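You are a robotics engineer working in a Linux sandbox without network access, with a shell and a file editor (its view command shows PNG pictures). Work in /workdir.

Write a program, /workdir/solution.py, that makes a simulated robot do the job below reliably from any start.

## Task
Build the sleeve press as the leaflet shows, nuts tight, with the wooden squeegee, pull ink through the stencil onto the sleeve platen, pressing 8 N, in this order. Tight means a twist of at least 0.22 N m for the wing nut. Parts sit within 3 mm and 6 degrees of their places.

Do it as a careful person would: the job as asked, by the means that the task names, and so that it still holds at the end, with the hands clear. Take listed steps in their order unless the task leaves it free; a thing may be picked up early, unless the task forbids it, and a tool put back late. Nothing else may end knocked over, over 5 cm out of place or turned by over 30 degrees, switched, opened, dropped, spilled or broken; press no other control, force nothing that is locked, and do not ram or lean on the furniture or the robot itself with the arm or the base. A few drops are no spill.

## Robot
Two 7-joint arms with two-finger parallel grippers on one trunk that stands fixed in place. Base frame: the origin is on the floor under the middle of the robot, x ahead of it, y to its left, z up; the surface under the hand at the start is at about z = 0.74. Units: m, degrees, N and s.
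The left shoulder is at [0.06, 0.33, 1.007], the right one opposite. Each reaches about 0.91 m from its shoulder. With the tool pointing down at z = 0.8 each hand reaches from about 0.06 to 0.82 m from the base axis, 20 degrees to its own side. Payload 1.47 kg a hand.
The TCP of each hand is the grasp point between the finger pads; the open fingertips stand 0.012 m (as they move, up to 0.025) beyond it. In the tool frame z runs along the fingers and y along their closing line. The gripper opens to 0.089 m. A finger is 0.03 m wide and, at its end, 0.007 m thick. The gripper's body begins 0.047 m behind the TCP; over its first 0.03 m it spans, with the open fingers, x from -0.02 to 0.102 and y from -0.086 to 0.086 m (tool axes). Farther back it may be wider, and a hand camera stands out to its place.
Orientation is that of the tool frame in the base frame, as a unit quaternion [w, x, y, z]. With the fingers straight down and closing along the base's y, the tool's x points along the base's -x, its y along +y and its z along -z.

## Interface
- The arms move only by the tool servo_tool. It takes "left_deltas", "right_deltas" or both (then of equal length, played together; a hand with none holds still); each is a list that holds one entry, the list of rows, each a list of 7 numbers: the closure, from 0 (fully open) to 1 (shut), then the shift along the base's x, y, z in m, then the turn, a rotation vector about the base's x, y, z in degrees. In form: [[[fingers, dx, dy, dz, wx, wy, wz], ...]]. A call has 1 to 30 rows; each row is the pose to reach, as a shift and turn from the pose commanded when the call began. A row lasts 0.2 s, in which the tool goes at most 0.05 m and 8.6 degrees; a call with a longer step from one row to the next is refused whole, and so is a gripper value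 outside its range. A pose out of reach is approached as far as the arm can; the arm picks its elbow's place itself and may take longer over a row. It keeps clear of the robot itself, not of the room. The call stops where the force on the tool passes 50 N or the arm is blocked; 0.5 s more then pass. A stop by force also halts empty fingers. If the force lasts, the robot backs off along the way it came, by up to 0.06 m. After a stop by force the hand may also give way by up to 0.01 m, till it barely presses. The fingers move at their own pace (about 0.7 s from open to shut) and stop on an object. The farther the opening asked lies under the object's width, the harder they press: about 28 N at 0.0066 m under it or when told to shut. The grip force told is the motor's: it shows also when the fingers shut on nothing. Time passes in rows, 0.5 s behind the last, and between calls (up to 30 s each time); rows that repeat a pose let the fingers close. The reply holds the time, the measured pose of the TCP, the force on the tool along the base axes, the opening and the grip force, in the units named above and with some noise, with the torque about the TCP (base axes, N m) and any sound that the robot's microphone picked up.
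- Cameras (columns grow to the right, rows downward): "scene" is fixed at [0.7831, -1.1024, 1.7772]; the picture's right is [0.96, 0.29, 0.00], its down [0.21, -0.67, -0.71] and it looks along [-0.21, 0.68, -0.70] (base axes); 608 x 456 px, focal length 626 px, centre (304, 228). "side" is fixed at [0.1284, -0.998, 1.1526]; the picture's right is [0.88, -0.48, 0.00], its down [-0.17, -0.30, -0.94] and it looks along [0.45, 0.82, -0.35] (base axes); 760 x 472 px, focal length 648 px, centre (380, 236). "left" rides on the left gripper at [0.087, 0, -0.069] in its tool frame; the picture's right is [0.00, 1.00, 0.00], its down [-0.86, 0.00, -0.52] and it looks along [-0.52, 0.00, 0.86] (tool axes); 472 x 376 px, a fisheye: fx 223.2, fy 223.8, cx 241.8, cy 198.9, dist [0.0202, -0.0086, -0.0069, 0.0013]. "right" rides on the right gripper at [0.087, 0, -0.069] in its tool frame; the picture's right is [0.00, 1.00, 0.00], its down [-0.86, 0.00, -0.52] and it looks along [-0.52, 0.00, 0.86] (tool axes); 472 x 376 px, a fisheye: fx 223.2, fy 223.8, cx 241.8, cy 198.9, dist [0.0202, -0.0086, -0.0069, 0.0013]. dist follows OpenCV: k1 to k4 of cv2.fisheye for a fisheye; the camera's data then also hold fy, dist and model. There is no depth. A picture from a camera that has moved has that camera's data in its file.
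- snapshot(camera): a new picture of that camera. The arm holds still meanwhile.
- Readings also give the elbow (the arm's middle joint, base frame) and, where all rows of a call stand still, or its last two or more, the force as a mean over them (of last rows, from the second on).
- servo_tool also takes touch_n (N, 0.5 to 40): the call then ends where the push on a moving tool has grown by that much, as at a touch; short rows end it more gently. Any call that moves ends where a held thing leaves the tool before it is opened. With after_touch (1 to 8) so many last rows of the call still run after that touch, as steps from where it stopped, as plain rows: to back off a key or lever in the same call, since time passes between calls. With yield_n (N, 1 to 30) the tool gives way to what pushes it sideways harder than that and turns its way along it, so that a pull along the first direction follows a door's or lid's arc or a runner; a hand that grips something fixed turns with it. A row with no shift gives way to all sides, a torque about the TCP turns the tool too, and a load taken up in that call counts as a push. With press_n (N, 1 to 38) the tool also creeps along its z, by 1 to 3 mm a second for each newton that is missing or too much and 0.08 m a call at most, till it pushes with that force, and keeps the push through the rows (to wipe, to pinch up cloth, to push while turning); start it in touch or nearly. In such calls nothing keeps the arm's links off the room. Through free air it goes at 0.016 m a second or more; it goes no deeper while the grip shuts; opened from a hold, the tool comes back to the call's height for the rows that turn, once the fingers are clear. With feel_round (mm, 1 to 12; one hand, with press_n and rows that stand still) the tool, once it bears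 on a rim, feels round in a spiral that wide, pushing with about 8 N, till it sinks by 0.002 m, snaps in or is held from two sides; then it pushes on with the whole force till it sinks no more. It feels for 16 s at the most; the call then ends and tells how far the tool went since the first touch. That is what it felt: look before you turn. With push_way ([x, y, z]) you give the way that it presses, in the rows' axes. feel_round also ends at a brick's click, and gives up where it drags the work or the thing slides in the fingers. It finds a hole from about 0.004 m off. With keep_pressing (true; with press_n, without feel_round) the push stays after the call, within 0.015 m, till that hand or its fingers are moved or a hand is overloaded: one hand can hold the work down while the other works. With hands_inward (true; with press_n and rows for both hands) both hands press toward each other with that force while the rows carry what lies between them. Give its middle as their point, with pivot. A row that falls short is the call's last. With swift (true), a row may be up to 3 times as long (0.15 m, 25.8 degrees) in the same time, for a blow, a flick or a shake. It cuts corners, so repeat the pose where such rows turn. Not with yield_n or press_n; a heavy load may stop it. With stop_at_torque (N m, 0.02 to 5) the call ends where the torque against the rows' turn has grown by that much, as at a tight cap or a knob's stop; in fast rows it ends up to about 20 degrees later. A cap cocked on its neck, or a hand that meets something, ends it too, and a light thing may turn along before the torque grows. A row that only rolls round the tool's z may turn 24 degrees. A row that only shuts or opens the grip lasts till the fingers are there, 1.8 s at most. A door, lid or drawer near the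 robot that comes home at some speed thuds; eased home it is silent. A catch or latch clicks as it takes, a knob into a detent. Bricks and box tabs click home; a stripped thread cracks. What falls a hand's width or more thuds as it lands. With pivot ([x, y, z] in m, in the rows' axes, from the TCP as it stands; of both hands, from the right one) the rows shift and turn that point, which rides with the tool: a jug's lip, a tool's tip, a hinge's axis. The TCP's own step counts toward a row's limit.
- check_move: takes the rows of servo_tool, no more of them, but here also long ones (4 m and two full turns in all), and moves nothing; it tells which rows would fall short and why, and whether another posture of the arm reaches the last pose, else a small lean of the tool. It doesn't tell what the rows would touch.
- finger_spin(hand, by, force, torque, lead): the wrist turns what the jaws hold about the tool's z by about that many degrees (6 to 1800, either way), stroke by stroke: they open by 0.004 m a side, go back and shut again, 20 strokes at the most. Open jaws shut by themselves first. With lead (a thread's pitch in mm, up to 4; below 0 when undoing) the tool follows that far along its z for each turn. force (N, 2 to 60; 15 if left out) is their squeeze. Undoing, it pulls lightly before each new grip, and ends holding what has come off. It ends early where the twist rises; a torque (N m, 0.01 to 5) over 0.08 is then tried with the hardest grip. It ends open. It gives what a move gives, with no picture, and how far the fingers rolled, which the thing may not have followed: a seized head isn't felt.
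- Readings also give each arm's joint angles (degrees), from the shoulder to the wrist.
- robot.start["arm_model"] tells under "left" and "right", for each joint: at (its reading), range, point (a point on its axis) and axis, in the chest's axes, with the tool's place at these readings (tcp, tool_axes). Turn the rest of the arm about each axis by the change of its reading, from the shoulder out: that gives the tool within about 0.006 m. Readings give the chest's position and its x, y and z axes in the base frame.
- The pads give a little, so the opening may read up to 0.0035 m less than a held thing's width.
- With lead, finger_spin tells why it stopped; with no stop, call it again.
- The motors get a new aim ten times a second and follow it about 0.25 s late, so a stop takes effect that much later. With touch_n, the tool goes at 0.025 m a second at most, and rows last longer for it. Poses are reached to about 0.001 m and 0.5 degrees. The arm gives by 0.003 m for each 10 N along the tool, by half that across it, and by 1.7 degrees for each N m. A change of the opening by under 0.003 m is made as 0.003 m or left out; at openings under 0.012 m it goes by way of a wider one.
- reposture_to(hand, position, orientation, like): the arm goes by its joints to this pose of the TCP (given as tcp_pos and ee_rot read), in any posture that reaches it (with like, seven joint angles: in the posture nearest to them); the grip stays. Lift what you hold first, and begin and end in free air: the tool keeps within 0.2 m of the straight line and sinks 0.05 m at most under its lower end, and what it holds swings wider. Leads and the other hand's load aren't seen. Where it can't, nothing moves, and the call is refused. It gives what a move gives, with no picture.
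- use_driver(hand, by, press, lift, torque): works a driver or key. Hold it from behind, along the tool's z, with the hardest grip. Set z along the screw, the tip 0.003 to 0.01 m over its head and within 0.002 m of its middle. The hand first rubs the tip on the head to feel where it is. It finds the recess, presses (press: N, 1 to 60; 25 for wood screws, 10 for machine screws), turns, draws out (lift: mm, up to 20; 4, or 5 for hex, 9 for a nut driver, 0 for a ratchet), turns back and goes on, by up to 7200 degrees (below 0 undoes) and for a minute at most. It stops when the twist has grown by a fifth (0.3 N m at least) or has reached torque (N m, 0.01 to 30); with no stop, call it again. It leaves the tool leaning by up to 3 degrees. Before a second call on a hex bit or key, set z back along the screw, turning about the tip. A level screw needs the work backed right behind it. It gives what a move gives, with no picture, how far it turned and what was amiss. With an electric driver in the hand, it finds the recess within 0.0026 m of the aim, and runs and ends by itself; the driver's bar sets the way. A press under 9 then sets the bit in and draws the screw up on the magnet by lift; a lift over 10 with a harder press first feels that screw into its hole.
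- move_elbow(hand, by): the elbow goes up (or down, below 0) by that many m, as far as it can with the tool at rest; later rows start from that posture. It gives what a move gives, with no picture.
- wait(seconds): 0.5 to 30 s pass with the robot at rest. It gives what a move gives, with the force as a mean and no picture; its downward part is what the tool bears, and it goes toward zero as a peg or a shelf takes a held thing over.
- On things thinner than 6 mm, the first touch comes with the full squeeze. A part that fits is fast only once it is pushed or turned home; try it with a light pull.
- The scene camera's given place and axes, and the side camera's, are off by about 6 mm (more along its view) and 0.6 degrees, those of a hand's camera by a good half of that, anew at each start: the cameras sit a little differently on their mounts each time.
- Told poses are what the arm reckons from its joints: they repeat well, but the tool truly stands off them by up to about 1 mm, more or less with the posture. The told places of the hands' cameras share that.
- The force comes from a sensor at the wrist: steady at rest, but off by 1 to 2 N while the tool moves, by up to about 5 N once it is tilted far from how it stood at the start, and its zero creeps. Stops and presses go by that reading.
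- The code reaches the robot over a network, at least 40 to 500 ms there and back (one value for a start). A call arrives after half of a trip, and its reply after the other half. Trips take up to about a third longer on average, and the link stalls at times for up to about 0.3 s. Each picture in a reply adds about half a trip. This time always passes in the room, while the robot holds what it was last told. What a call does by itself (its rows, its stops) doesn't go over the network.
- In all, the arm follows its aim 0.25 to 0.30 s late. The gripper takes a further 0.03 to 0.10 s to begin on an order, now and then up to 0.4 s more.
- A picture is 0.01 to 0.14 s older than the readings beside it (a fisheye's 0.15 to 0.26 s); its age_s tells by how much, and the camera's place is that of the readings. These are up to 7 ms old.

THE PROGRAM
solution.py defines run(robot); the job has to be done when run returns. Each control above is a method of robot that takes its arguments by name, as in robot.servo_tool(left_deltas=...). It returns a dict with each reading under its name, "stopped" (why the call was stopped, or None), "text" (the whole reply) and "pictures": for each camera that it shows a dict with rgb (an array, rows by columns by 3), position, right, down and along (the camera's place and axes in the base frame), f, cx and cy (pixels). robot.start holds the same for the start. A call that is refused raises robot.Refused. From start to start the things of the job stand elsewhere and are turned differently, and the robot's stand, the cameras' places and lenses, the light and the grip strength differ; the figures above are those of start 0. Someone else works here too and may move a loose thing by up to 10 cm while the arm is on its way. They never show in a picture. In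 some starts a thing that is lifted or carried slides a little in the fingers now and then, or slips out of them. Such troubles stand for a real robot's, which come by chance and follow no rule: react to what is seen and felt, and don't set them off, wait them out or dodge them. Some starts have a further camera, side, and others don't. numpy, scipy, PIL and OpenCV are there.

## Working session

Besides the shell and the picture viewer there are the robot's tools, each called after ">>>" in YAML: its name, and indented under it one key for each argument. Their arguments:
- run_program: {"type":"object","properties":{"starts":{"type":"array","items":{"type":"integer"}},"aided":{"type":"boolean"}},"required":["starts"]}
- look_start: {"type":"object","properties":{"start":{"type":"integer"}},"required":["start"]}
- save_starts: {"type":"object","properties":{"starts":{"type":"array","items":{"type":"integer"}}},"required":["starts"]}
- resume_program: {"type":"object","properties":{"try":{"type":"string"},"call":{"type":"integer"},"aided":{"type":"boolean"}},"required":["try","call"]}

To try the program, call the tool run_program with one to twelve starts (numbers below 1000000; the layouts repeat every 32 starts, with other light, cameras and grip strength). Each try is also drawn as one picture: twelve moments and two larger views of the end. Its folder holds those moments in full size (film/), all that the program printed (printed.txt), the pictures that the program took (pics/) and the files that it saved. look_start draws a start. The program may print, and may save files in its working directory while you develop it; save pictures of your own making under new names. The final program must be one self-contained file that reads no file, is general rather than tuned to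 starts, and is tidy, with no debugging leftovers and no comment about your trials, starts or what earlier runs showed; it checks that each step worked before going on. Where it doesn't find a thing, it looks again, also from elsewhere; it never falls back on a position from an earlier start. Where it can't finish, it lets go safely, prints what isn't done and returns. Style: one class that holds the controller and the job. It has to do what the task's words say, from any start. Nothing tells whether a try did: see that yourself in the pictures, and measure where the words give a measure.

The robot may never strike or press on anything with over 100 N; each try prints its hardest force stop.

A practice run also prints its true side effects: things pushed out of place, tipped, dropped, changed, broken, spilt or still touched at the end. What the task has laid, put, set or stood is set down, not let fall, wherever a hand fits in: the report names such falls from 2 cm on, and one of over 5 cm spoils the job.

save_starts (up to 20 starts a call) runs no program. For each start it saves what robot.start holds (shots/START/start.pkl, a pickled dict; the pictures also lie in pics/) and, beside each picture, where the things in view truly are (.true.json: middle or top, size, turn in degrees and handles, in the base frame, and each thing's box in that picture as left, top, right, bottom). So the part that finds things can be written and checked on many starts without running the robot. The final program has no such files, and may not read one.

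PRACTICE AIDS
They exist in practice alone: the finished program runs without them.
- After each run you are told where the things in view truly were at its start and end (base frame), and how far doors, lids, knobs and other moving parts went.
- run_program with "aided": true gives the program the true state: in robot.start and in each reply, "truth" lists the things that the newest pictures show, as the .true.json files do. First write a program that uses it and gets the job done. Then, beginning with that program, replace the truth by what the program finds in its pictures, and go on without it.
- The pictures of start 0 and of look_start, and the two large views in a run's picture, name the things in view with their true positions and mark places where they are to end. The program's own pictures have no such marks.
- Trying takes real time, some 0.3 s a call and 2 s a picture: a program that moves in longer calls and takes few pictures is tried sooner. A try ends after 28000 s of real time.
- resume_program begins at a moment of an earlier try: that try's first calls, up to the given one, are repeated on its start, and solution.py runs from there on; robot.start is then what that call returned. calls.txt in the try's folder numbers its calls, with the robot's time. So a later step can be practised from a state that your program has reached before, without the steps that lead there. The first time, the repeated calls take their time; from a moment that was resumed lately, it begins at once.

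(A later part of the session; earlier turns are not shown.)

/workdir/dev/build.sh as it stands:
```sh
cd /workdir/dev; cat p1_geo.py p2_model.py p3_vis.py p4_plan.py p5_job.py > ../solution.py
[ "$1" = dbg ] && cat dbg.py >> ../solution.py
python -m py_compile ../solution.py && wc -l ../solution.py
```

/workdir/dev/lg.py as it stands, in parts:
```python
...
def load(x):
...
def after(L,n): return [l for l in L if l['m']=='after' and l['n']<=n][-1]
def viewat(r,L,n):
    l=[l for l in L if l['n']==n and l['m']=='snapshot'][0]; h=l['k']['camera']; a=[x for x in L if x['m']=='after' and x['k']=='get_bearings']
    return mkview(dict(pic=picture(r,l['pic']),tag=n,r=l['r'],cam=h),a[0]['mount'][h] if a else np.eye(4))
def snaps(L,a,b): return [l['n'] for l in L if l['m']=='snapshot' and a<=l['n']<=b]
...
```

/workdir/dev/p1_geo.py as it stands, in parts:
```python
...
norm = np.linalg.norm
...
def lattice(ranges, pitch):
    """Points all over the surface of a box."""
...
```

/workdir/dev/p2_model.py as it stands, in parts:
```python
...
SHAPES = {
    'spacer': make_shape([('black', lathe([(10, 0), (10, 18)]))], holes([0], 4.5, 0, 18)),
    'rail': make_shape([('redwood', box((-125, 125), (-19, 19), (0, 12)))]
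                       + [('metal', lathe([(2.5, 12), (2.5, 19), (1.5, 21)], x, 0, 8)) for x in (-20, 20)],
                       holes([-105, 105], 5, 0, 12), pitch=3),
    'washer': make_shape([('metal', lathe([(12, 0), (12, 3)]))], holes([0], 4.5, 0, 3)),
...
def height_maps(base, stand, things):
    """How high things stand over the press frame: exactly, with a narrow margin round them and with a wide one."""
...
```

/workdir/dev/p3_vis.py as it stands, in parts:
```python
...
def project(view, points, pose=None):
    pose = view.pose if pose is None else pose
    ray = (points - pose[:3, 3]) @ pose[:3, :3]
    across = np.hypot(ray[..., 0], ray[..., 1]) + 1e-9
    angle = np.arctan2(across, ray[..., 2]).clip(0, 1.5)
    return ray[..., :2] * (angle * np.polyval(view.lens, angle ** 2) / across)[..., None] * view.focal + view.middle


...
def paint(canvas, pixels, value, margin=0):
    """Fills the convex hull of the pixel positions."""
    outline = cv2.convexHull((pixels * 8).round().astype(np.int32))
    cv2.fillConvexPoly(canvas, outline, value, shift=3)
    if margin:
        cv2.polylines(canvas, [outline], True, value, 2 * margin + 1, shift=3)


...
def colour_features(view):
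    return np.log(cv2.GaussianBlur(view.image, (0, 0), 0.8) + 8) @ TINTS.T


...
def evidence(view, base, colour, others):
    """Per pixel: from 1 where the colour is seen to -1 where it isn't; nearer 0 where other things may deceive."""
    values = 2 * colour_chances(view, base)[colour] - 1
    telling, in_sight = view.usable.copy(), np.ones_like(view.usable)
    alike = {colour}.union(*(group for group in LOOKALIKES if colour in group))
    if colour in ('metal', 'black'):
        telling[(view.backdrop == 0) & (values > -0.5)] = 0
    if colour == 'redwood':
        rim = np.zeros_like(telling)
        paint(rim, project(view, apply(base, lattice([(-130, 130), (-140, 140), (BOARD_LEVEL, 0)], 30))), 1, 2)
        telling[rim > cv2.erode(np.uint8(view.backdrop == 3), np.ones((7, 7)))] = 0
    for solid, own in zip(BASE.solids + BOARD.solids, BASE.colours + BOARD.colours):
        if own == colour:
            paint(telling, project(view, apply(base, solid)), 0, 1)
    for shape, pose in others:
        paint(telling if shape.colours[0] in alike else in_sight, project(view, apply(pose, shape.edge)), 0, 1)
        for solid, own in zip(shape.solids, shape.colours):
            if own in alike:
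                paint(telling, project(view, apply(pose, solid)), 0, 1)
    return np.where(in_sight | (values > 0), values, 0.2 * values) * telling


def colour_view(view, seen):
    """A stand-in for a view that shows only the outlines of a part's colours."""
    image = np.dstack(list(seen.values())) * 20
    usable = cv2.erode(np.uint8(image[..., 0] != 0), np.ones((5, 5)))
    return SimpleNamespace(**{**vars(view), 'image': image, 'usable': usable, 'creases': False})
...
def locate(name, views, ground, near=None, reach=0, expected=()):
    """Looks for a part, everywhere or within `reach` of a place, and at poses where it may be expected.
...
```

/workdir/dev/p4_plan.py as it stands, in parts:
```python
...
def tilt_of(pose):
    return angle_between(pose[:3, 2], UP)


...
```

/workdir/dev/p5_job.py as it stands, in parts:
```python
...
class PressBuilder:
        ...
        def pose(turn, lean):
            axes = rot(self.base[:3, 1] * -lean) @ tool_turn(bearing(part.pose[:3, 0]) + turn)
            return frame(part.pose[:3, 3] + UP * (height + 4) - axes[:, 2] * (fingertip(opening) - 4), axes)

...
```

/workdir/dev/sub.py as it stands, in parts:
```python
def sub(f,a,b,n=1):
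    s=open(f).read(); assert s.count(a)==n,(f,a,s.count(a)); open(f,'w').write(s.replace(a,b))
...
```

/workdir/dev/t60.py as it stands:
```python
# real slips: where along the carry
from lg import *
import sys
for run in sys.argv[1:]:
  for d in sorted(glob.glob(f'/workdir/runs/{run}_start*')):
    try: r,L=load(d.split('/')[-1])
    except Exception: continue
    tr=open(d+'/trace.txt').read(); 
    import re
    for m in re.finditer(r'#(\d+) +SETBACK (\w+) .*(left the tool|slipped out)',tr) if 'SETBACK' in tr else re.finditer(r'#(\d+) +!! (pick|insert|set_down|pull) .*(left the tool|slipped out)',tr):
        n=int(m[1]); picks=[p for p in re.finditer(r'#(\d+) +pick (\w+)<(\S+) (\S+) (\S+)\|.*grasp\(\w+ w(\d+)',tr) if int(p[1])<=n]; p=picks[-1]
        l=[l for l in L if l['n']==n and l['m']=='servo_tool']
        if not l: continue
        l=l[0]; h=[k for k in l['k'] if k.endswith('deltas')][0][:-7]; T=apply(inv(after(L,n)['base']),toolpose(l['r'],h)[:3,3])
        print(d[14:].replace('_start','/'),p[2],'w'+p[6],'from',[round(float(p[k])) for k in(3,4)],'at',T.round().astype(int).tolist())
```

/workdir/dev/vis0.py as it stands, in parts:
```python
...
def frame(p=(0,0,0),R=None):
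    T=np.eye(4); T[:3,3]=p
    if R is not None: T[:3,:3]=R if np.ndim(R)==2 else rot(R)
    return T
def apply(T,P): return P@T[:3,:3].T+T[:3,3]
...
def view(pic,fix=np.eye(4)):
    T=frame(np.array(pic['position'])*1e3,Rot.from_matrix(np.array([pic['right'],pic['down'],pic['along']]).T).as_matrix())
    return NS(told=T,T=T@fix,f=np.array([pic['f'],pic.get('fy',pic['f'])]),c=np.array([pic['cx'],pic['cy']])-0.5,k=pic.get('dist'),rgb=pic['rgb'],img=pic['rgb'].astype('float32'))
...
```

View /workdir/view/a.png

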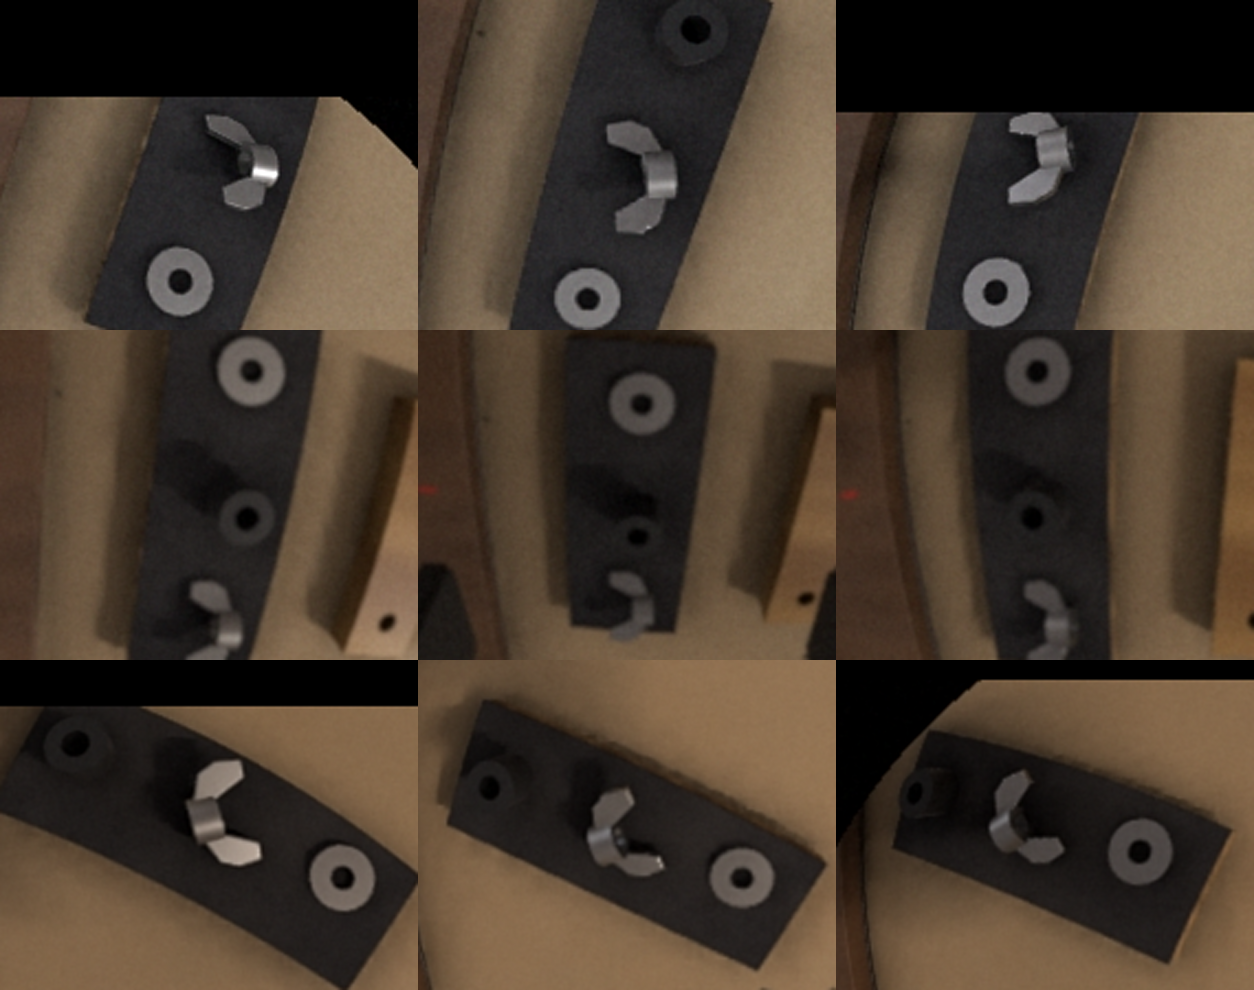

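```bash
cd /workdir/dev && cat sub.py && python - <<'E'
from sub import *
sub('p3_vis.py',"""                paint(telling, project(view, apply(pose, solid)), 0, 1)
    return""","""                paint(telling, project(view, apply(pose, solid)), 0, 1)
        if colour == 'metal' and shape is SHAPES['platen']:
            top = np.zeros_like(telling)
            paint(top, project(view, apply(pose, lattice([(-73, 73), (-26, 26), (12, 12)], 20))), 1)
            if np.any(top := top * view.usable > 0):
                brightness = colour_features(view)[top, 0]
                values[top], telling[top] = np.clip((brightness - np.median(brightness) - 0.3) / 0.1, -1, 1), 1
    return""")
E
cat > t62.py <<'E'
from lg import *
import re
for s in (463,465,466):
    r,L=load(f'034_start{s}'); tr=open(r+'/trace.txt').read()
    for n,name in re.findall(r'#(\d+) +PUT (\w+)',tr):
        n=int(n); S=snaps(L,n,n+14)[:6]; a=after(L,n)
        if name=='spacer': continue
        parts=[SimpleNamespace(**p) for p in a['parts']]; P=[p for p in parts if p.name=='platen'][0].pose
        me=min((p for p in parts if p.name==name),key=lambda p:norm(p.pose[:3,3]-P[:3,3]))
        g=height_maps(a['base'],frame((290,0,-30)),[(SHAPES[p.name],p.pose) for p in parts if p is not me and p.pose is not None and p.name!='spacer'])
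        for Sx in (S[:3],S[3:]):
            V=[viewat(r,L,k) for k in Sx]; f=locate(name,V,g,me.pose[:3,3],130)
            t=[t for l in L if l['n']==Sx[1] and l['m']=='snapshot' for t in l['r']['truth'] if name in t['name']]
            print(s,name,[('%.2f+%.2f'%(x.agreement,x.support),min((norm(x.centre-np.array(u['centre'])*1e3) for u in t),default=-1).__round__(1),round(tilt_of(x.pose))) for x in f[:3]],[u.get('tilt') for u in t])
E
python t62.py
```

```text
def sub(f,a,b,n=1):
    s=open(f).read(); assert s.count(a)==n,(f,a,s.count(a)); open(f,'w').write(s.replace(a,b))
def cut(f,a,b,new):
    s=open(f).read(); i=s.index(a); j=s.index(b,i); open(f,'w').write(s[:i]+new+s[j:])
463 nut [('0.86+0.66', np.float64(1.0), 86)] [90, 90]
463 nut [('0.87+0.69', np.float64(0.5), 89)] [90, 90]
463 washer [('0.87+0.85', np.float64(1.0), 0)] [0, 0]
463 washer [('0.87+0.86', np.float64(0.9), 0)] [0, 0]Traceback (most recent call last):
  File "/workdir/dev/t62.py", line 9, in <module>
    me=min((p for p in parts if p.name==name),key=lambda p:norm(p.pose[:3,3]-P[:3,3]))
  File "/workdir/dev/t62.py", line 9, in <lambda>
    me=min((p for p in parts if p.name==name),key=lambda p:norm(p.pose[:3,3]-P[:3,3]))
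                                                                ~~~~~~^^^^^^
TypeError: 'NoneType' object is not subscriptable
```

```bash
cd /workdir/dev && sed -i 's/if p.name==name),key/if p.name==name and p.pose is not None),key/' t62.py && python t62.py
```

```text
463 nut [('0.86+0.66', np.float64(1.0), 86)] [90, 90]
463 nut [('0.87+0.69', np.float64(0.5), 89)] [90, 90]
463 washer [('0.87+0.85', np.float64(1.0), 0)] [0, 0]
463 washer [('0.87+0.86', np.float64(0.9), 0)] [0, 0]
465 nut [('0.86+0.57', np.float64(0.6), 91)] [90, 62]
465 nut [('0.86+0.63', np.float64(1.2), 86)] [90, 62]
465 washer [('0.88+0.92', np.float64(1.0), 0)] [0, 0]
465 washer [('0.89+0.91', np.float64(1.1), 0)] [0, 0]
466 nut [('0.84+0.64', np.float64(0.2), 89)] [90, 90]
466 nut [('0.87+0.70', np.float64(0.3), 88)] [90, 90]
466 washer [('0.87+0.87', np.float64(1.0), 0)] [0, 0]
466 washer [('0.88+0.91', np.float64(1.1), 0)] [0, 0]
```

```bash
cd /workdir/dev && python - <<'E'
s=open('variant_light.txt').read()
a=s.index('_rng ='); b=s.index('_attempt0 =')
open('variant_nat.txt','w').write(s[:a]+s[b:])
E
cp variant_nat.txt variant.py && cat variant.py | head -5 && bash build.sh dbg
```

```text
ATTEMPTS = 9; _CAP = 3200
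_attempt0 = PressBuilder.attempt
_out = []
def _attempt(self, name, action, *a):
    try: action(*a); return True
1881 ../solution.py
```

>>> run_program:
  starts: [467,468,469,470,471,472,473,474,475,476,477,478]
  aided: true

```text
start 467: the program ran to its end; ended at 1974 s after 1112 calls; force stops 0; side effects: none; picture: runs/035_start467/film.png
truly, at the start (base frame, m): rail spacer middle [0.538, -0.307, 0.761], turned -86.0 degrees; rail washer middle [0.681, -0.355, 0.762], turned -90.0 degrees; rail spacer middle [0.485, -0.356, 0.761], turned 146.0 degrees; rail washer middle [0.681, -0.411, 0.762], turned -90.0 degrees; register rail middle [0.845, -0.292, 0.759], turned 160.0 degrees; platen riser middle [0.621, -0.287, 0.761], turned -90.0 degrees; sleeve platen middle [0.5, -0.198, 0.758], turned 90.0 degrees; sleeve screen middle [0.665, 0.365, 0.769], turned -90.0 degrees; wing nut middle [0.451, -0.429, 0.75], turned 57.0 degrees; screen pad middle [0.509, 0.373, 0.767], turned -68.0 degrees; wing nut middle [0.579, -0.452, 0.749], turned -31.0 degrees; screen pad middle [0.455, 0.407, 0.767], turned 176.0 degrees; register fork middle [0.58, 0.217, 0.76], turned -73.0 degrees; wooden squeegee middle [0.661, 0.22, 0.789], turned -90.0 degrees; press base middle [0.621, 0.01, 0.783], turned -90.0 degrees; press board middle [0.621, 0.01, 0.755], turned -90.0 degrees
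truly, at the end (base frame, m): rail spacer middle [0.726, -0.095, 0.779], turned -108.0 degrees; rail washer middle [0.726, -0.095, 0.801], turned -89.0 degrees; rail washer middle [0.726, 0.114, 0.801], turned -38.0 degrees; register rail middle [0.726, 0.009, 0.798], turned -90.0 degrees; sleeve platen middle [0.618, 0.009, 0.793], turned 90.0 degrees; sleeve screen middle [0.625, 0.008, 0.809], turned -90.0 degrees; wing nut middle [0.726, -0.095, 0.813], turned 164.0 degrees; screen pad middle [0.512, -0.045, 0.792], turned -80.0 degrees; wing nut middle [0.726, 0.115, 0.813], turned 156.0 degrees; screen pad middle [0.512, 0.065, 0.792], turned 109.0 degrees; register fork middle [0.726, 0.009, 0.811], turned -90.0 degrees; wooden squeegee middle [0.662, 0.22, 0.789], turned -90.0 degrees
wing nut tightened with 0.44 N m
wing nut tightened with 0.47 N m
stroke pulled with 7.5 N; 100% of the print shows
spacer:. nut:... nut:. platen:.
t=1974 calls=1112 pics=204 cpu=117 mem=274

start 468: the program ran to its end; ended at 1523 s after 893 calls; force stops 0; side effects: none; picture: runs/035_start468/film.png
truly, at the start (base frame, m): rail spacer middle [0.524, -0.381, 0.761], turned 165.0 degrees; rail washer middle [0.531, -0.455, 0.762], turned -90.0 degrees; rail spacer middle [0.316, -0.41, 0.761], turned -78.0 degrees; rail washer middle [0.531, -0.511, 0.762], turned -90.0 degrees; register rail middle [0.596, -0.395, 0.762], turned -90.0 degrees; platen riser middle [0.385, -0.492, 0.761], turned 7.0 degrees; sleeve platen middle [0.471, -0.298, 0.758], turned -90.0 degrees; sleeve screen middle [0.515, 0.265, 0.769], turned -90.0 degrees; wing nut middle [0.387, -0.396, 0.76], turned -91.0 degrees; screen pad middle [0.342, 0.184, 0.767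], turned -4.0 degrees; wing nut middle [0.313, -0.533, 0.76], turned 158.0 degrees; screen pad middle [0.399, 0.138, 0.767], turned 80.0 degrees; register fork middle [0.32, 0.338, 0.76], turned -66.0 degrees; wooden squeegee middle [0.511, 0.12, 0.789], turned -90.0 degrees; press base middle [0.471, -0.09, 0.783], turned -90.0 degrees; press board middle [0.471, -0.09, 0.755], turned -90.0 degrees
truly, at the end (base frame, m): rail spacer middle [0.575, -0.195, 0.779], turned 165.0 degrees; rail washer middle [0.575, -0.194, 0.801], turned -113.0 degrees; rail spacer middle [0.576, 0.015, 0.779], turned -70.0 degrees; rail washer middle [0.576, 0.016, 0.802], turned -91.0 degrees; register rail middle [0.576, -0.091, 0.798], turned -90.0 degrees; platen riser middle [0.467, -0.089, 0.779], turned 90.0 degrees; sleeve platen middle [0.465, -0.089, 0.793], turned -90.0 degrees; sleeve screen middle [0.475, -0.09, 0.809], turned -90.0 degrees; wing nut middle [0.575, -0.195, 0.813], turned 102.0 degrees; screen pad middle [0.361, -0.145, 0.792], turned -126.0 degrees; wing nut middle [0.575, 0.015, 0.813], turned -119.0 degrees; screen pad middle [0.361, -0.035, 0.792], turned -118.0 degrees; register fork middle [0.576, -0.091, 0.812], turned 90.0 degrees; wooden squeegee middle [0.511, 0.121, 0.789], turned -90.0 degrees
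wing nut tightened with 0.43 N m
wing nut tightened with 0.49 N m
stroke pulled with 7.7 N; 100% of the print shows
nut:.
t=1523 calls=893 pics=163 cpu=84 mem=274

start 469: the program ran to its end; ended at 1712 s after 964 calls; force stops 0; side effects: none; picture: runs/035_start469/film.png
truly, at the start (base frame, m): rail spacer middle [0.597, -0.248, 0.761], turned -141.0 degrees; rail washer middle [0.631, -0.305, 0.762], turned -90.0 degrees; rail spacer middle [0.409, -0.019, 0.761], turned -76.0 degrees; rail washer middle [0.631, -0.361, 0.762], turned -90.0 degrees; register rail middle [0.696, -0.245, 0.762], turned -90.0 degrees; platen riser middle [0.52, -0.359, 0.761], turned -83.0 degrees; sleeve platen middle [0.571, -0.148, 0.758], turned -90.0 degrees; sleeve screen middle [0.615, 0.415, 0.769], turned -90.0 degrees; wing nut middle [0.413, -0.366, 0.758], turned 45.0 degrees; screen pad middle [0.493, 0.249, 0.767], turned -83.0 degrees; wing nut middle [0.539, -0.302, 0.76], turned -161.0 degrees; screen pad middle [0.518, 0.304, 0.767], turned -171.0 degrees; register fork middle [0.435, 0.45, 0.76], turned 160.0 degrees; wooden squeegee middle [0.562, 0.245, 0.789], turned 41.0 degrees; press base middle [0.571, 0.06, 0.783], turned -90.0 degrees; press board middle [0.571, 0.06, 0.755], turned -90.0 degrees
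truly, at the end (base frame, m): rail spacer middle [0.675, -0.044, 0.779], turned -148.0 degrees; rail washer middle [0.675, -0.044, 0.801], turned -90.0 degrees; rail spacer middle [0.676, 0.165, 0.779], turned -65.0 degrees; rail washer middle [0.677, 0.165, 0.802], turned -53.0 degrees; register rail middle [0.676, 0.06, 0.798], turned -90.0 degrees; platen riser middle [0.567, 0.061, 0.779], turned -90.0 degrees; sleeve platen middle [0.566, 0.061, 0.793], turned -90.0 degrees; sleeve screen middle [0.575, 0.059, 0.809], turned -90.0 degrees; wing nut middle [0.676, 0.165, 0.813], turned -124.0 degrees; screen pad middle [0.461, 0.005, 0.792], turned -141.0 degrees; wing nut middle [0.675, -0.045, 0.813], turned 168.0 degrees; screen pad middle [0.461, 0.115, 0.792], turned 125.0 degrees; register fork middle [0.676, 0.06, 0.812], turned 90.0 degrees; wooden squeegee middle [0.563, 0.244, 0.789], turned 41.0 degrees
wing nut tightened with 0.45 N m
wing nut tightened with 0.50 N m
stroke pulled with 7.9 N; 100% of the print shows
spacer:. nut:. riser:.
t=1711 calls=964 pics=184 cpu=89 mem=275

start 470: the program ran to its end; ended at 1639 s after 850 calls; force stops 0; side effects: none; picture: runs/035_start470/film.png
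truly, at the start (base frame, m): rail spacer middle [0.388, -0.261, 0.749], turned -90.0 degrees; rail washer middle [0.631, -0.355, 0.762], turned -90.0 degrees; rail spacer middle [0.581, -0.369, 0.761], turned 65.0 degrees; rail washer middle [0.631, -0.411, 0.762], turned -90.0 degrees; register rail middle [0.761, -0.266, 0.761], turned 4.0 degrees; platen riser middle [0.396, -0.35, 0.758], turned -166.0 degrees; sleeve platen middle [0.583, -0.225, 0.758], turned 174.0 degrees; sleeve screen middle [0.615, 0.365, 0.769], turned -90.0 degrees; wing nut middle [0.512, -0.208, 0.76], turned -179.0 degrees; screen pad middle [0.427, 0.395, 0.767], turned -2.0 degrees; wing nut middle [0.511, -0.281, 0.76], turned -145.0 degrees; screen pad middle [0.377, 0.29, 0.761], turned 162.0 degrees; register fork middle [0.451, 0.326, 0.76], turned -21.0 degrees; wooden squeegee middle [0.611, 0.22, 0.789], turned -90.0 degrees; press base middle [0.571, 0.01, 0.783], turned -90.0 degrees; press board middle [0.571, 0.01, 0.755], turned -90.0 degrees
truly, at the end (base frame, m): rail spacer middle [0.676, 0.115, 0.779], turned 98.0 degrees; rail washer middle [0.675, -0.095, 0.801], turned -90.0 degrees; rail spacer middle [0.675, -0.094, 0.779], turned 57.0 degrees; rail washer middle [0.675, 0.115, 0.801], turned -150.0 degrees; register rail middle [0.675, 0.01, 0.798], turned 90.0 degrees; platen riser middle [0.566, 0.011, 0.779], turned -90.0 degrees; sleeve platen middle [0.565, 0.01, 0.793], turned 90.0 degrees; sleeve screen middle [0.575, 0.01, 0.809], turned -90.0 degrees; wing nut middle [0.675, -0.095, 0.813], turned 163.0 degrees; screen pad middle [0.461, 0.065, 0.792], turned 108.0 degrees; wing nut middle [0.675, 0.115, 0.813], turned 165.0 degrees; screen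 pad middle [0.461, -0.045, 0.792], turned 176.0 degrees; register fork middle [0.675, 0.01, 0.811], turned 90.0 degrees; wooden squeegee middle [0.612, 0.22, 0.789], turned -90.0 degrees
wing nut tightened with 0.43 N m
wing nut tightened with 0.41 N m
stroke pulled with 8.0 N; 98% of the print shows

t=1639 calls=850 pics=153 cpu=84 mem=275

start 471: the program ran to its end; ended at 1542 s after 949 calls; force stops 0; side effects: none; picture: runs/035_start471/film.png
truly, at the start (base frame, m): rail spacer middle [0.382, -0.129, 0.749], turned 87.0 degrees; rail washer middle [0.631, -0.305, 0.762], turned -90.0 degrees; rail spacer middle [0.435, -0.305, 0.761], turned 166.0 degrees; rail washer middle [0.631, -0.361, 0.762], turned -90.0 degrees; register rail middle [0.786, -0.256, 0.759], turned -2.0 degrees; platen riser middle [0.571, -0.237, 0.761], turned -90.0 degrees; sleeve platen middle [0.571, -0.148, 0.758], turned -90.0 degrees; sleeve screen middle [0.615, 0.415, 0.769], turned -90.0 degrees; wing nut middle [0.528, -0.384, 0.76], turned 0.0 degrees; screen pad middle [0.464, 0.417, 0.767], turned -63.0 degrees; wing nut middle [0.451, -0.397, 0.749], turned -139.0 degrees; screen pad middle [0.409, 0.344, 0.767], turned 97.0 degrees; register fork middle [0.568, 0.276, 0.76], turned -111.0 degrees; wooden squeegee middle [0.44, 0.507, 0.789], turned -20.0 degrees; press base middle [0.571, 0.06, 0.783], turned -90.0 degrees; press board middle [0.571, 0.06, 0.755], turned -90.0 degrees
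truly, at the end (base frame, m): rail spacer middle [0.676, 0.165, 0.779], turned -98.0 degrees; rail washer middle [0.675, -0.046, 0.801], turned -90.0 degrees; rail spacer middle [0.676, -0.045, 0.779], turned 157.0 degrees; rail washer middle [0.676, 0.165, 0.801], turned -64.0 degrees; register rail middle [0.676, 0.061, 0.798], turned 90.0 degrees; platen riser middle [0.566, 0.059, 0.779], turned -90.0 degrees; sleeve platen middle [0.566, 0.059, 0.793], turned -90.0 degrees; sleeve screen middle [0.576, 0.06, 0.809], turned -90.0 degrees; wing nut middle [0.675, -0.045, 0.813], turned 157.0 degrees; screen pad middle [0.461, 0.115, 0.792], turned -65.0 degrees; wing nut middle [0.675, 0.165, 0.813], turned 155.0 degrees; screen pad middle [0.461, 0.005, 0.792], turned 108.0 degrees; register fork middle [0.676, 0.061, 0.811], turned -90.0 degrees; wooden squeegee middle [0.44, 0.507, 0.789], turned 160.0 degrees
wing nut tightened with 0.52 N m
wing nut tightened with 0.64 N m
stroke pulled with 7.0 N; 98% of the print shows

t=1542 calls=949 pics=182 cpu=81 mem=274

start 472: the program ran to its end; ended at 1581 s after 885 calls; force stops 0; side effects: none; picture: runs/035_start472/film.png
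truly, at the start (base frame, m): rail spacer middle [0.581, -0.462, 0.749], turned 179.0 degrees; rail washer middle [0.631, -0.355, 0.762], turned -90.0 degrees; rail spacer middle [0.483, -0.417, 0.761], turned -22.0 degrees; rail washer middle [0.631, -0.411, 0.762], turned -90.0 degrees; register rail middle [0.696, -0.295, 0.762], turned -90.0 degrees; platen riser middle [0.431, -0.304, 0.761], turned 0.0 degrees; sleeve platen middle [0.571, -0.198, 0.758], turned -90.0 degrees; sleeve screen middle [0.615, 0.365, 0.769], turned -90.0 degrees; wing nut middle [0.411, -0.399, 0.76], turned -73.0 degrees; screen pad middle [0.371, -0.05, 0.755], turned -148.0 degrees; wing nut middle [0.579, -0.283, 0.76], turned 36.0 degrees; screen pad middle [0.384, 0.293, 0.761], turned 160.0 degrees; register fork middle [0.407, 0.457, 0.757], turned -15.0 degrees; wooden squeegee middle [0.557, 0.221, 0.789], turned 53.0 degrees; press base middle [0.571, 0.01, 0.783], turned -90.0 degrees; press board middle [0.571, 0.01, 0.755], turned -90.0 degrees
truly, at the end (base frame, m): rail spacer middle [0.676, 0.115, 0.779], turned 96.0 degrees; rail washer middle [0.676, -0.094, 0.801], turned -91.0 degrees; rail spacer middle [0.677, -0.095, 0.779], turned -27.0 degrees; rail washer middle [0.676, 0.115, 0.801], turned -125.0 degrees; register rail middle [0.677, 0.011, 0.798], turned -90.0 degrees; platen riser middle [0.567, 0.011, 0.779], turned -90.0 degrees; sleeve platen middle [0.567, 0.011, 0.793], turned -90.0 degrees; sleeve screen middle [0.576, 0.01, 0.809], turned -90.0 degrees; wing nut middle [0.676, 0.116, 0.813], turned -26.0 degrees; screen pad middle [0.462, 0.065, 0.792], turned 174.0 degrees; wing nut middle [0.676, -0.094, 0.813], turned 159.0 degrees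; screen pad middle [0.462, -0.045, 0.792], turned 133.0 degrees; register fork middle [0.677, 0.011, 0.811], turned 91.0 degrees; wooden squeegee middle [0.558, 0.221, 0.789], turned 53.0 degrees
wing nut tightened with 0.51 N m
wing nut tightened with 0.53 N m
stroke pulled with 7.5 N; 99% of the print shows
nut:. away:.
t=1581 calls=885 pics=156 cpu=69 mem=274

start 473: the program ran to its end; ended at 1726 s after 852 calls; force stops 0; side effects: none; picture: runs/035_start473/film.png
truly, at the start (base frame, m): rail spacer middle [0.451, -0.128, 0.761], turned 39.0 degrees; rail washer middle [0.631, -0.305, 0.762], turned -90.0 degrees; rail spacer middle [0.548, -0.359, 0.761], turned 153.0 degrees; rail washer middle [0.631, -0.361, 0.762], turned -90.0 degrees; register rail middle [0.696, -0.245, 0.762], turned -90.0 degrees; platen riser middle [0.553, -0.269, 0.761], turned 139.0 degrees; sleeve platen middle [0.571, -0.148, 0.758], turned -90.0 degrees; sleeve screen middle [0.615, 0.415, 0.769], turned -90.0 degrees; wing nut middle [0.429, -0.273, 0.76], turned 161.0 degrees; screen pad middle [0.447, 0.235, 0.767], turned 17.0 degrees; wing nut middle [0.474, -0.368, 0.76], turned -102.0 degrees; screen pad middle [0.529, 0.274, 0.767], turned -55.0 degrees; register fork middle [0.389, 0.429, 0.748], turned 92.0 degrees; wooden squeegee middle [0.611, 0.27, 0.789], turned -90.0 degrees; press base middle [0.571, 0.06, 0.783], turned -90.0 degrees; press board middle [0.571, 0.06, 0.755], turned -90.0 degrees
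truly, at the end (base frame, m): rail spacer middle [0.676, -0.044, 0.779], turned 44.0 degrees; rail washer middle [0.676, -0.044, 0.802], turned -91.0 degrees; rail washer middle [0.676, 0.165, 0.801], turned -66.0 degrees; register rail middle [0.676, 0.06, 0.798], turned -90.0 degrees; sleeve platen middle [0.566, 0.061, 0.793], turned -90.0 degrees; sleeve screen middle [0.575, 0.06, 0.809], turned -90.0 degrees; wing nut middle [0.676, -0.045, 0.813], turned 57.0 degrees; screen pad middle [0.462, 0.115, 0.792], turned 111.0 degrees; wing nut middle [0.676, 0.165, 0.813], turned 154.0 degrees; screen pad middle [0.462, 0.005, 0.792], turned 98.0 degrees; register fork middle [0.676, 0.06, 0.812], turned -90.0 degrees; wooden squeegee middle [0.612, 0.27, 0.789], turned -90.0 degrees
wing nut tightened with 0.50 N m
wing nut tightened with 0.58 N m
stroke pulled with 8.3 N; 100% of the print shows

t=1726 calls=852 pics=155 cpu=80 mem=274

start 474: the program ran to its end; ended at 1471 s after 887 calls; force stops 0; side effects: none; picture: runs/035_start474/film.png
truly, at the start (base frame, m): rail spacer middle [0.495, -0.432, 0.761], turned 110.0 degrees; rail washer middle [0.631, -0.355, 0.762], turned -90.0 degrees; rail spacer middle [0.451, -0.434, 0.761], turned -95.0 degrees; rail washer middle [0.631, -0.411, 0.762], turned -90.0 degrees; register rail middle [0.696, -0.295, 0.762], turned -90.0 degrees; platen riser middle [0.571, -0.287, 0.761], turned -90.0 degrees; sleeve platen middle [0.536, -0.214, 0.758], turned 90.0 degrees; sleeve screen middle [0.615, 0.365, 0.769], turned -90.0 degrees; wing nut middle [0.566, -0.437, 0.76], turned 24.0 degrees; screen pad middle [0.519, 0.261, 0.767], turned -14.0 degrees; wing nut middle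 [0.547, -0.376, 0.76], turned -15.0 degrees; screen pad middle [0.429, 0.307, 0.767], turned -138.0 degrees; register fork middle [0.416, 0.367, 0.76], turned -99.0 degrees; wooden squeegee middle [0.522, 0.467, 0.777], turned -1.0 degrees; press base middle [0.571, 0.01, 0.783], turned -90.0 degrees; press board middle [0.571, 0.01, 0.755], turned -90.0 degrees
truly, at the end (base frame, m): rail spacer middle [0.676, -0.094, 0.779], turned 99.0 degrees; rail washer middle [0.676, -0.095, 0.801], turned -90.0 degrees; rail spacer middle [0.676, 0.116, 0.779], turned -74.0 degrees; rail washer middle [0.676, 0.115, 0.801], turned 30.0 degrees; register rail middle [0.676, 0.011, 0.798], turned 90.0 degrees; platen riser middle [0.567, 0.011, 0.779], turned -90.0 degrees; sleeve platen middle [0.567, 0.011, 0.793], turned 90.0 degrees; sleeve screen middle [0.576, 0.011, 0.809], turned -90.0 degrees; wing nut middle [0.676, 0.115, 0.813], turned 163.0 degrees; screen pad middle [0.462, -0.045, 0.792], turned -131.0 degrees; wing nut middle [0.676, -0.095, 0.813], turned 163.0 degrees; screen pad middle [0.462, 0.065, 0.792], turned 122.0 degrees; register fork middle [0.676, 0.011, 0.811], turned 90.0 degrees; wooden squeegee middle [0.522, 0.467, 0.777], turned -1.0 degrees
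wing nut tightened with 0.47 N m
wing nut tightened with 0.41 N m
stroke pulled with 8.8 N; 100% of the print shows
spacer:..
t=1470 calls=887 pics=169 cpu=83 mem=273

start 475: the program ran to its end; ended at 1558 s after 904 calls; force stops 0; side effects: none; picture: runs/035_start475/film.png
truly, at the start (base frame, m): rail spacer middle [0.273, -0.287, 0.761], turned -152.0 degrees; rail washer middle [0.481, -0.455, 0.762], turned -90.0 degrees; rail spacer middle [0.246, -0.357, 0.749], turned -90.0 degrees; rail washer middle [0.481, -0.511, 0.762], turned -90.0 degrees; register rail middle [0.64, -0.411, 0.759], turned 149.0 degrees; platen riser middle [0.414, -0.331, 0.761], turned 94.0 degrees; sleeve platen middle [0.267, -0.517, 0.758], turned 7.0 degrees; sleeve screen middle [0.465, 0.265, 0.769], turned -90.0 degrees; wing nut middle [0.424, -0.527, 0.76], turned 140.0 degrees; screen pad middle [0.312, 0.342, 0.767], turned -107.0 degrees; wing nut middle [0.472, -0.281, 0.76], turned 18.0 degrees; screen pad middle [0.28, 0.085, 0.767], turned 78.0 degrees; register fork middle [0.257, 0.222, 0.758], turned 165.0 degrees; wooden squeegee middle [0.384, 0.127, 0.789], turned 24.0 degrees; press base middle [0.421, -0.09, 0.783], turned -90.0 degrees; press board middle [0.421, -0.09, 0.755], turned -90.0 degrees
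truly, at the end (base frame, m): rail spacer middle [0.526, -0.195, 0.779], turned -155.0 degrees; rail washer middle [0.526, -0.195, 0.801], turned -89.0 degrees; rail spacer middle [0.526, 0.015, 0.779], turned -111.0 degrees; rail washer middle [0.526, 0.014, 0.802], turned -91.0 degrees; register rail middle [0.526, -0.09, 0.798], turned -90.0 degrees; platen riser middle [0.417, -0.09, 0.779], turned 90.0 degrees; sleeve platen middle [0.418, -0.091, 0.793], turned 90.0 degrees; sleeve screen middle [0.425, -0.09, 0.809], turned -90.0 degrees; wing nut middle [0.526, -0.195, 0.813], turned 166.0 degrees; screen pad middle [0.312, -0.145, 0.792], turned 121.0 degrees; wing nut middle [0.526, 0.015, 0.813], turned 45.0 degrees; screen pad middle [0.312, -0.035, 0.792], turned -127.0 degrees; register fork middle [0.526, -0.09, 0.812], turned 89.0 degrees; wooden squeegee middle [0.384, 0.128, 0.789], turned 23.0 degrees
wing nut tightened with 0.41 N m
wing nut tightened with 0.46 N m
stroke pulled with 7.6 N; 100% of the print shows
nut:.
t=1557 calls=904 pics=174 cpu=101 mem=276

start 476: the program ran to its end; ended at 1786 s after 972 calls; force stops 0; side effects: none; picture: runs/035_start476/film.png
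truly, at the start (base frame, m): rail spacer middle [0.426, -0.108, 0.749], turned 79.0 degrees; rail washer middle [0.681, -0.355, 0.762], turned -90.0 degrees; rail spacer middle [0.433, -0.162, 0.749], turned -99.0 degrees; rail washer middle [0.681, -0.411, 0.762], turned -90.0 degrees; register rail middle [0.746, -0.295, 0.762], turned -90.0 degrees; platen riser middle [0.568, -0.227, 0.761], turned 111.0 degrees; sleeve platen middle [0.557, -0.497, 0.752], turned 121.0 degrees; sleeve screen middle [0.665, 0.365, 0.769], turned -90.0 degrees; wing nut middle [0.68, -0.196, 0.76], turned -64.0 degrees; screen pad middle [0.458, 0.199, 0.767], turned -38.0 degrees; wing nut middle [0.589, -0.379, 0.76], turned -2.0 degrees; screen pad middle [0.522, 0.326, 0.767], turned -21.0 degrees; register fork middle [0.513, 0.425, 0.76], turned 137.0 degrees; wooden squeegee middle [0.574, 0.241, 0.789], turned -80.0 degrees; press base middle [0.621, 0.01, 0.783], turned -90.0 degrees; press board middle [0.621, 0.01, 0.755], turned -90.0 degrees
truly, at the end (base frame, m): rail spacer middle [0.725, -0.094, 0.779], turned -79.0 degrees; rail washer middle [0.725, -0.095, 0.802], turned -91.0 degrees; rail spacer middle [0.725, 0.116, 0.779], turned 0.0 degrees; rail washer middle [0.725, 0.115, 0.801], turned -1.0 degrees; register rail middle [0.725, 0.011, 0.798], turned -90.0 degrees; platen riser middle [0.617, 0.01, 0.779], turned 90.0 degrees; sleeve platen middle [0.616, 0.01, 0.793], turned 90.0 degrees; sleeve screen middle [0.624, 0.012, 0.809], turned -90.0 degrees; wing nut middle [0.725, 0.115, 0.813], turned 129.0 degrees; screen pad middle [0.511, -0.044, 0.792], turned -97.0 degrees; wing nut middle [0.725, -0.095, 0.813], turned -151.0 degrees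; screen pad middle [0.511, 0.066, 0.792], turned 114.0 degrees; register fork middle [0.725, 0.011, 0.812], turned -90.0 degrees; wooden squeegee middle [0.572, 0.241, 0.789], turned -81.0 degrees
wing nut tightened with 0.52 N m
wing nut tightened with 0.46 N m
stroke pulled with 8.4 N; 99% of the print shows
nut:. platen:..
t=1786 calls=972 pics=187 cpu=82 mem=274

start 477: the program ran to its end; ended at 1791 s after 901 calls; force stops 0; side effects: none; picture: runs/035_start477/film.png
truly, at the start (base frame, m): rail spacer middle [0.271, -0.141, 0.761], turned 71.0 degrees; rail washer middle [0.481, -0.305, 0.762], turned -90.0 degrees; rail spacer middle [0.425, -0.371, 0.761], turned -8.0 degrees; rail washer middle [0.481, -0.361, 0.762], turned -90.0 degrees; register rail middle [0.631, -0.266, 0.759], turned -145.0 degrees; platen riser middle [0.35, -0.322, 0.761], turned 22.0 degrees; sleeve platen middle [0.421, -0.148, 0.758], turned -90.0 degrees; sleeve screen middle [0.465, 0.415, 0.769], turned -90.0 degrees; wing nut middle [0.275, -0.397, 0.75], turned 130.0 degrees; screen pad middle [0.408, 0.28, 0.767], turned 8.0 degrees; wing nut middle [0.336, -0.218, 0.76], turned -55.0 degrees; screen pad middle [0.355, 0.298, 0.767], turned -2.0 degrees; register fork middle [0.323, 0.407, 0.76], turned -70.0 degrees; wooden squeegee middle [0.26, 0.252, 0.789], turned -155.0 degrees; press base middle [0.421, 0.06, 0.783], turned -90.0 degrees; press board middle [0.421, 0.06, 0.755], turned -90.0 degrees
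truly, at the end (base frame, m): rail spacer middle [0.525, -0.046, 0.779], turned 69.0 degrees; rail washer middle [0.526, -0.046, 0.801], turned -90.0 degrees; rail spacer middle [0.526, 0.164, 0.779], turned -23.0 degrees; rail washer middle [0.526, 0.164, 0.801], turned -93.0 degrees; register rail middle [0.526, 0.06, 0.798], turned -90.0 degrees; platen riser middle [0.416, 0.059, 0.779], turned 90.0 degrees; sleeve platen middle [0.416, 0.059, 0.793], turned -90.0 degrees; sleeve screen middle [0.425, 0.059, 0.809], turned -90.0 degrees; wing nut middle [0.526, 0.164, 0.813], turned -15.0 degrees; screen pad middle [0.311, 0.005, 0.792], turned 49.0 degrees; wing nut middle [0.525, -0.046, 0.813], turned -84.0 degrees; screen pad middle [0.312, 0.115, 0.792], turned 54.0 degrees; register fork middle [0.526, 0.06, 0.811], turned 90.0 degrees; wooden squeegee middle [0.261, 0.251, 0.789], turned -155.0 degrees; red t-shirt middle [0.46, -0.637, 0.766], its own corners (two of the hem, then the upper outer ends) [[0.453, -0.655, 0.741], [0.511, -0.621, 0.741], [0.547, -0.599, 0.745], [0.387, -0.703, 0.741]], the middle of its top edge [0.575, -0.636, 0.741], 24% lying open
wing nut tightened with 0.67 N m
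wing nut tightened with 0.42 N m
stroke pulled with 8.9 N; 100% of the print shows
fork:.. pad:..
t=1790 calls=901 pics=159 cpu=86 mem=274

start 478: the program ran to its end; ended at 1451 s after 855 calls; force stops 0; side effects: none; picture: runs/035_start478/film.png
truly, at the start (base frame, m): rail spacer middle [0.365, -0.318, 0.761], turned 133.0 degrees; rail washer middle [0.581, -0.355, 0.762], turned -90.0 degrees; rail spacer middle [0.543, -0.348, 0.761], turned -41.0 degrees; rail washer middle [0.581, -0.411, 0.762], turned -90.0 degrees; register rail middle [0.646, -0.295, 0.762], turned -90.0 degrees; platen riser middle [0.521, -0.287, 0.761], turned -90.0 degrees; sleeve platen middle [0.521, -0.198, 0.758], turned -90.0 degrees; sleeve screen middle [0.565, 0.365, 0.769], turned -90.0 degrees; wing nut middle [0.391, -0.432, 0.758], turned 126.0 degrees; screen pad middle [0.354, -0.056, 0.767], turned -169.0 degrees; wing nut middle [0.462, -0.408, 0.76], turned 131.0 degrees; screen pad middle [0.357, 0.432, 0.767], turned 177.0 degrees; register fork middle [0.475, 0.185, 0.76], turned -20.0 degrees; wooden squeegee middle [0.369, 0.19, 0.789], turned 0.0 degrees; press base middle [0.521, 0.01, 0.783], turned -90.0 degrees; press board middle [0.521, 0.01, 0.755], turned -90.0 degrees
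truly, at the end (base frame, m): rail spacer middle [0.625, -0.095, 0.779], turned 137.0 degrees; rail washer middle [0.626, -0.094, 0.802], turned -90.0 degrees; rail washer middle [0.626, 0.115, 0.802], turned -60.0 degrees; register rail middle [0.626, 0.01, 0.798], turned -90.0 degrees; platen riser middle [0.517, 0.01, 0.779], turned -91.0 degrees; sleeve platen middle [0.516, 0.01, 0.793], turned -90.0 degrees; sleeve screen middle [0.525, 0.01, 0.809], turned -90.0 degrees; wing nut middle [0.625, 0.115, 0.813], turned -94.0 degrees; screen pad middle [0.411, 0.065, 0.792], turned 54.0 degrees; wing nut middle [0.625, -0.095, 0.813], turned -126.0 degrees; screen pad middle [0.411, -0.045, 0.792], turned 92.0 degrees; register fork middle [0.626, 0.01, 0.812], turned -90.0 degrees; wooden squeegee middle [0.368, 0.19, 0.789], turned 0.0 degrees; red t-shirt middle [0.56, -0.687, 0.766], its own corners (two of the hem, then the upper outer ends) [[0.553, -0.705, 0.741], [0.611, -0.671, 0.741], [0.647, -0.649, 0.745], [0.487, -0.753, 0.741]], the middle of its top edge [0.675, -0.686, 0.741], 24% lying open
wing nut tightened with 0.50 N m
wing nut tightened with 0.43 N m
stroke pulled with 8.8 N; 99% of the print shows
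pad:.
t=1450 calls=855 pics=152 cpu=75 mem=274
```

```bash
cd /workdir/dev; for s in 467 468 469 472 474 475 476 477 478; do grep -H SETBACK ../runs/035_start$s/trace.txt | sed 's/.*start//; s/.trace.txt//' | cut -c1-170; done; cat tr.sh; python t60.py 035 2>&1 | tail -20
```

```text
467: 210.9 #108  SETBACK spacer stopped in row 7 (right hand): the held thing left the tool; the commanded pose is now the measured one
467: 604.7 #344  SETBACK nut stopped in row 6 (right hand): the held thing left the tool; the commanded pose is now the measured one
467: 774.2 #449  SETBACK nut the nut does not run down
467: 811.2 #468  SETBACK nut it is fast already
467:1113.5 #613  SETBACK nut the grip missed
467:1564.3 #864  SETBACK platen stopped in row 5 (right hand): the held thing left the tool; the commanded pose is now the measured one
468: 438.0 #254  SETBACK nut stopped in row 8 (right hand): the held thing left the tool; the commanded pose is now the measured one
469: 217.9 #109  SETBACK spacer the grip missed
469: 838.5 #463  SETBACK nut stopped in row 5 (right hand): the held thing left the tool; the commanded pose is now the measured one
469:1240.7 #679  SETBACK riser stopped in row 5 (right hand): the held thing left the tool; the commanded pose is now the measured one
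472: 742.8 #411  SETBACK nut stopped in row 5 (right hand): the held thing left the tool; the commanded pose is now the measured one
472:1559.1 #872  SETBACK away it does not go down
474: 202.4 #112  SETBACK spacer the hand does not get there
474: 245.0 #138  SETBACK spacer the hand does not get there
475: 696.8 #400  SETBACK nut it is not where it was
476: 555.3 #291  SETBACK nut stopped in row 1 (right hand): the held thing left the tool; the commanded pose is now the measured one
476:1289.6 #682  SETBACK platen stopped in row 5 (right hand): the held thing left the tool; the commanded pose is now the measured one
476:1328.6 #708  SETBACK platen stopped in row 6 (right hand): the held thing left the tool; the commanded pose is now the measured one
477:1099.5 #547  SETBACK fork there is no room for the fingers
477:1124.9 #560  SETBACK fork there is no room for the fingers
477:1491.2 #751  SETBACK pad there is no room for the fingers
477:1512.9 #764  SETBACK pad there is no room for the fingers
478:1123.2 #661  SETBACK pad there is no room for the fingers
# tr.sh run from to : compact trace
awk -v a=$2 -v b=$3 '$1>=a && $1<=b' /workdir/runs/$1/trace.txt | grep -v "= find\|= sight_base\| find \|= inspect\| plan [a-z]*<" | sed 's/-> None //; s/cpu[0-9.]*//; s/\[ */[/g; s/  */ /g' | cut -c1-${4:-140}
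035/467 spacer w20 from [-136, -366] at [-59, -100, 100]
035/467 nut w38 from [-58, -95] at [-49, -101, 105]
035/467 platen w56 from [-122, -207] at [-123, -206, 50]
035/468 nut w38 from [-62, -288] at [-45, -294, 60]
035/469 nut w38 from [-120, -248] at [-115, -263, 50]
035/469 riser w36 from [-50, -418] at [-28, -236, 73]
035/472 nut w10 from [-153, -402] at [-157, -403, 59]
035/476 nut w38 from [68, -201] at [45, -211, 75]
035/476 platen w56 from [-64, -508] at [-64, -510, 56]
035/476 platen w56 from [-64, -511] at [-37, -304, 73]
```

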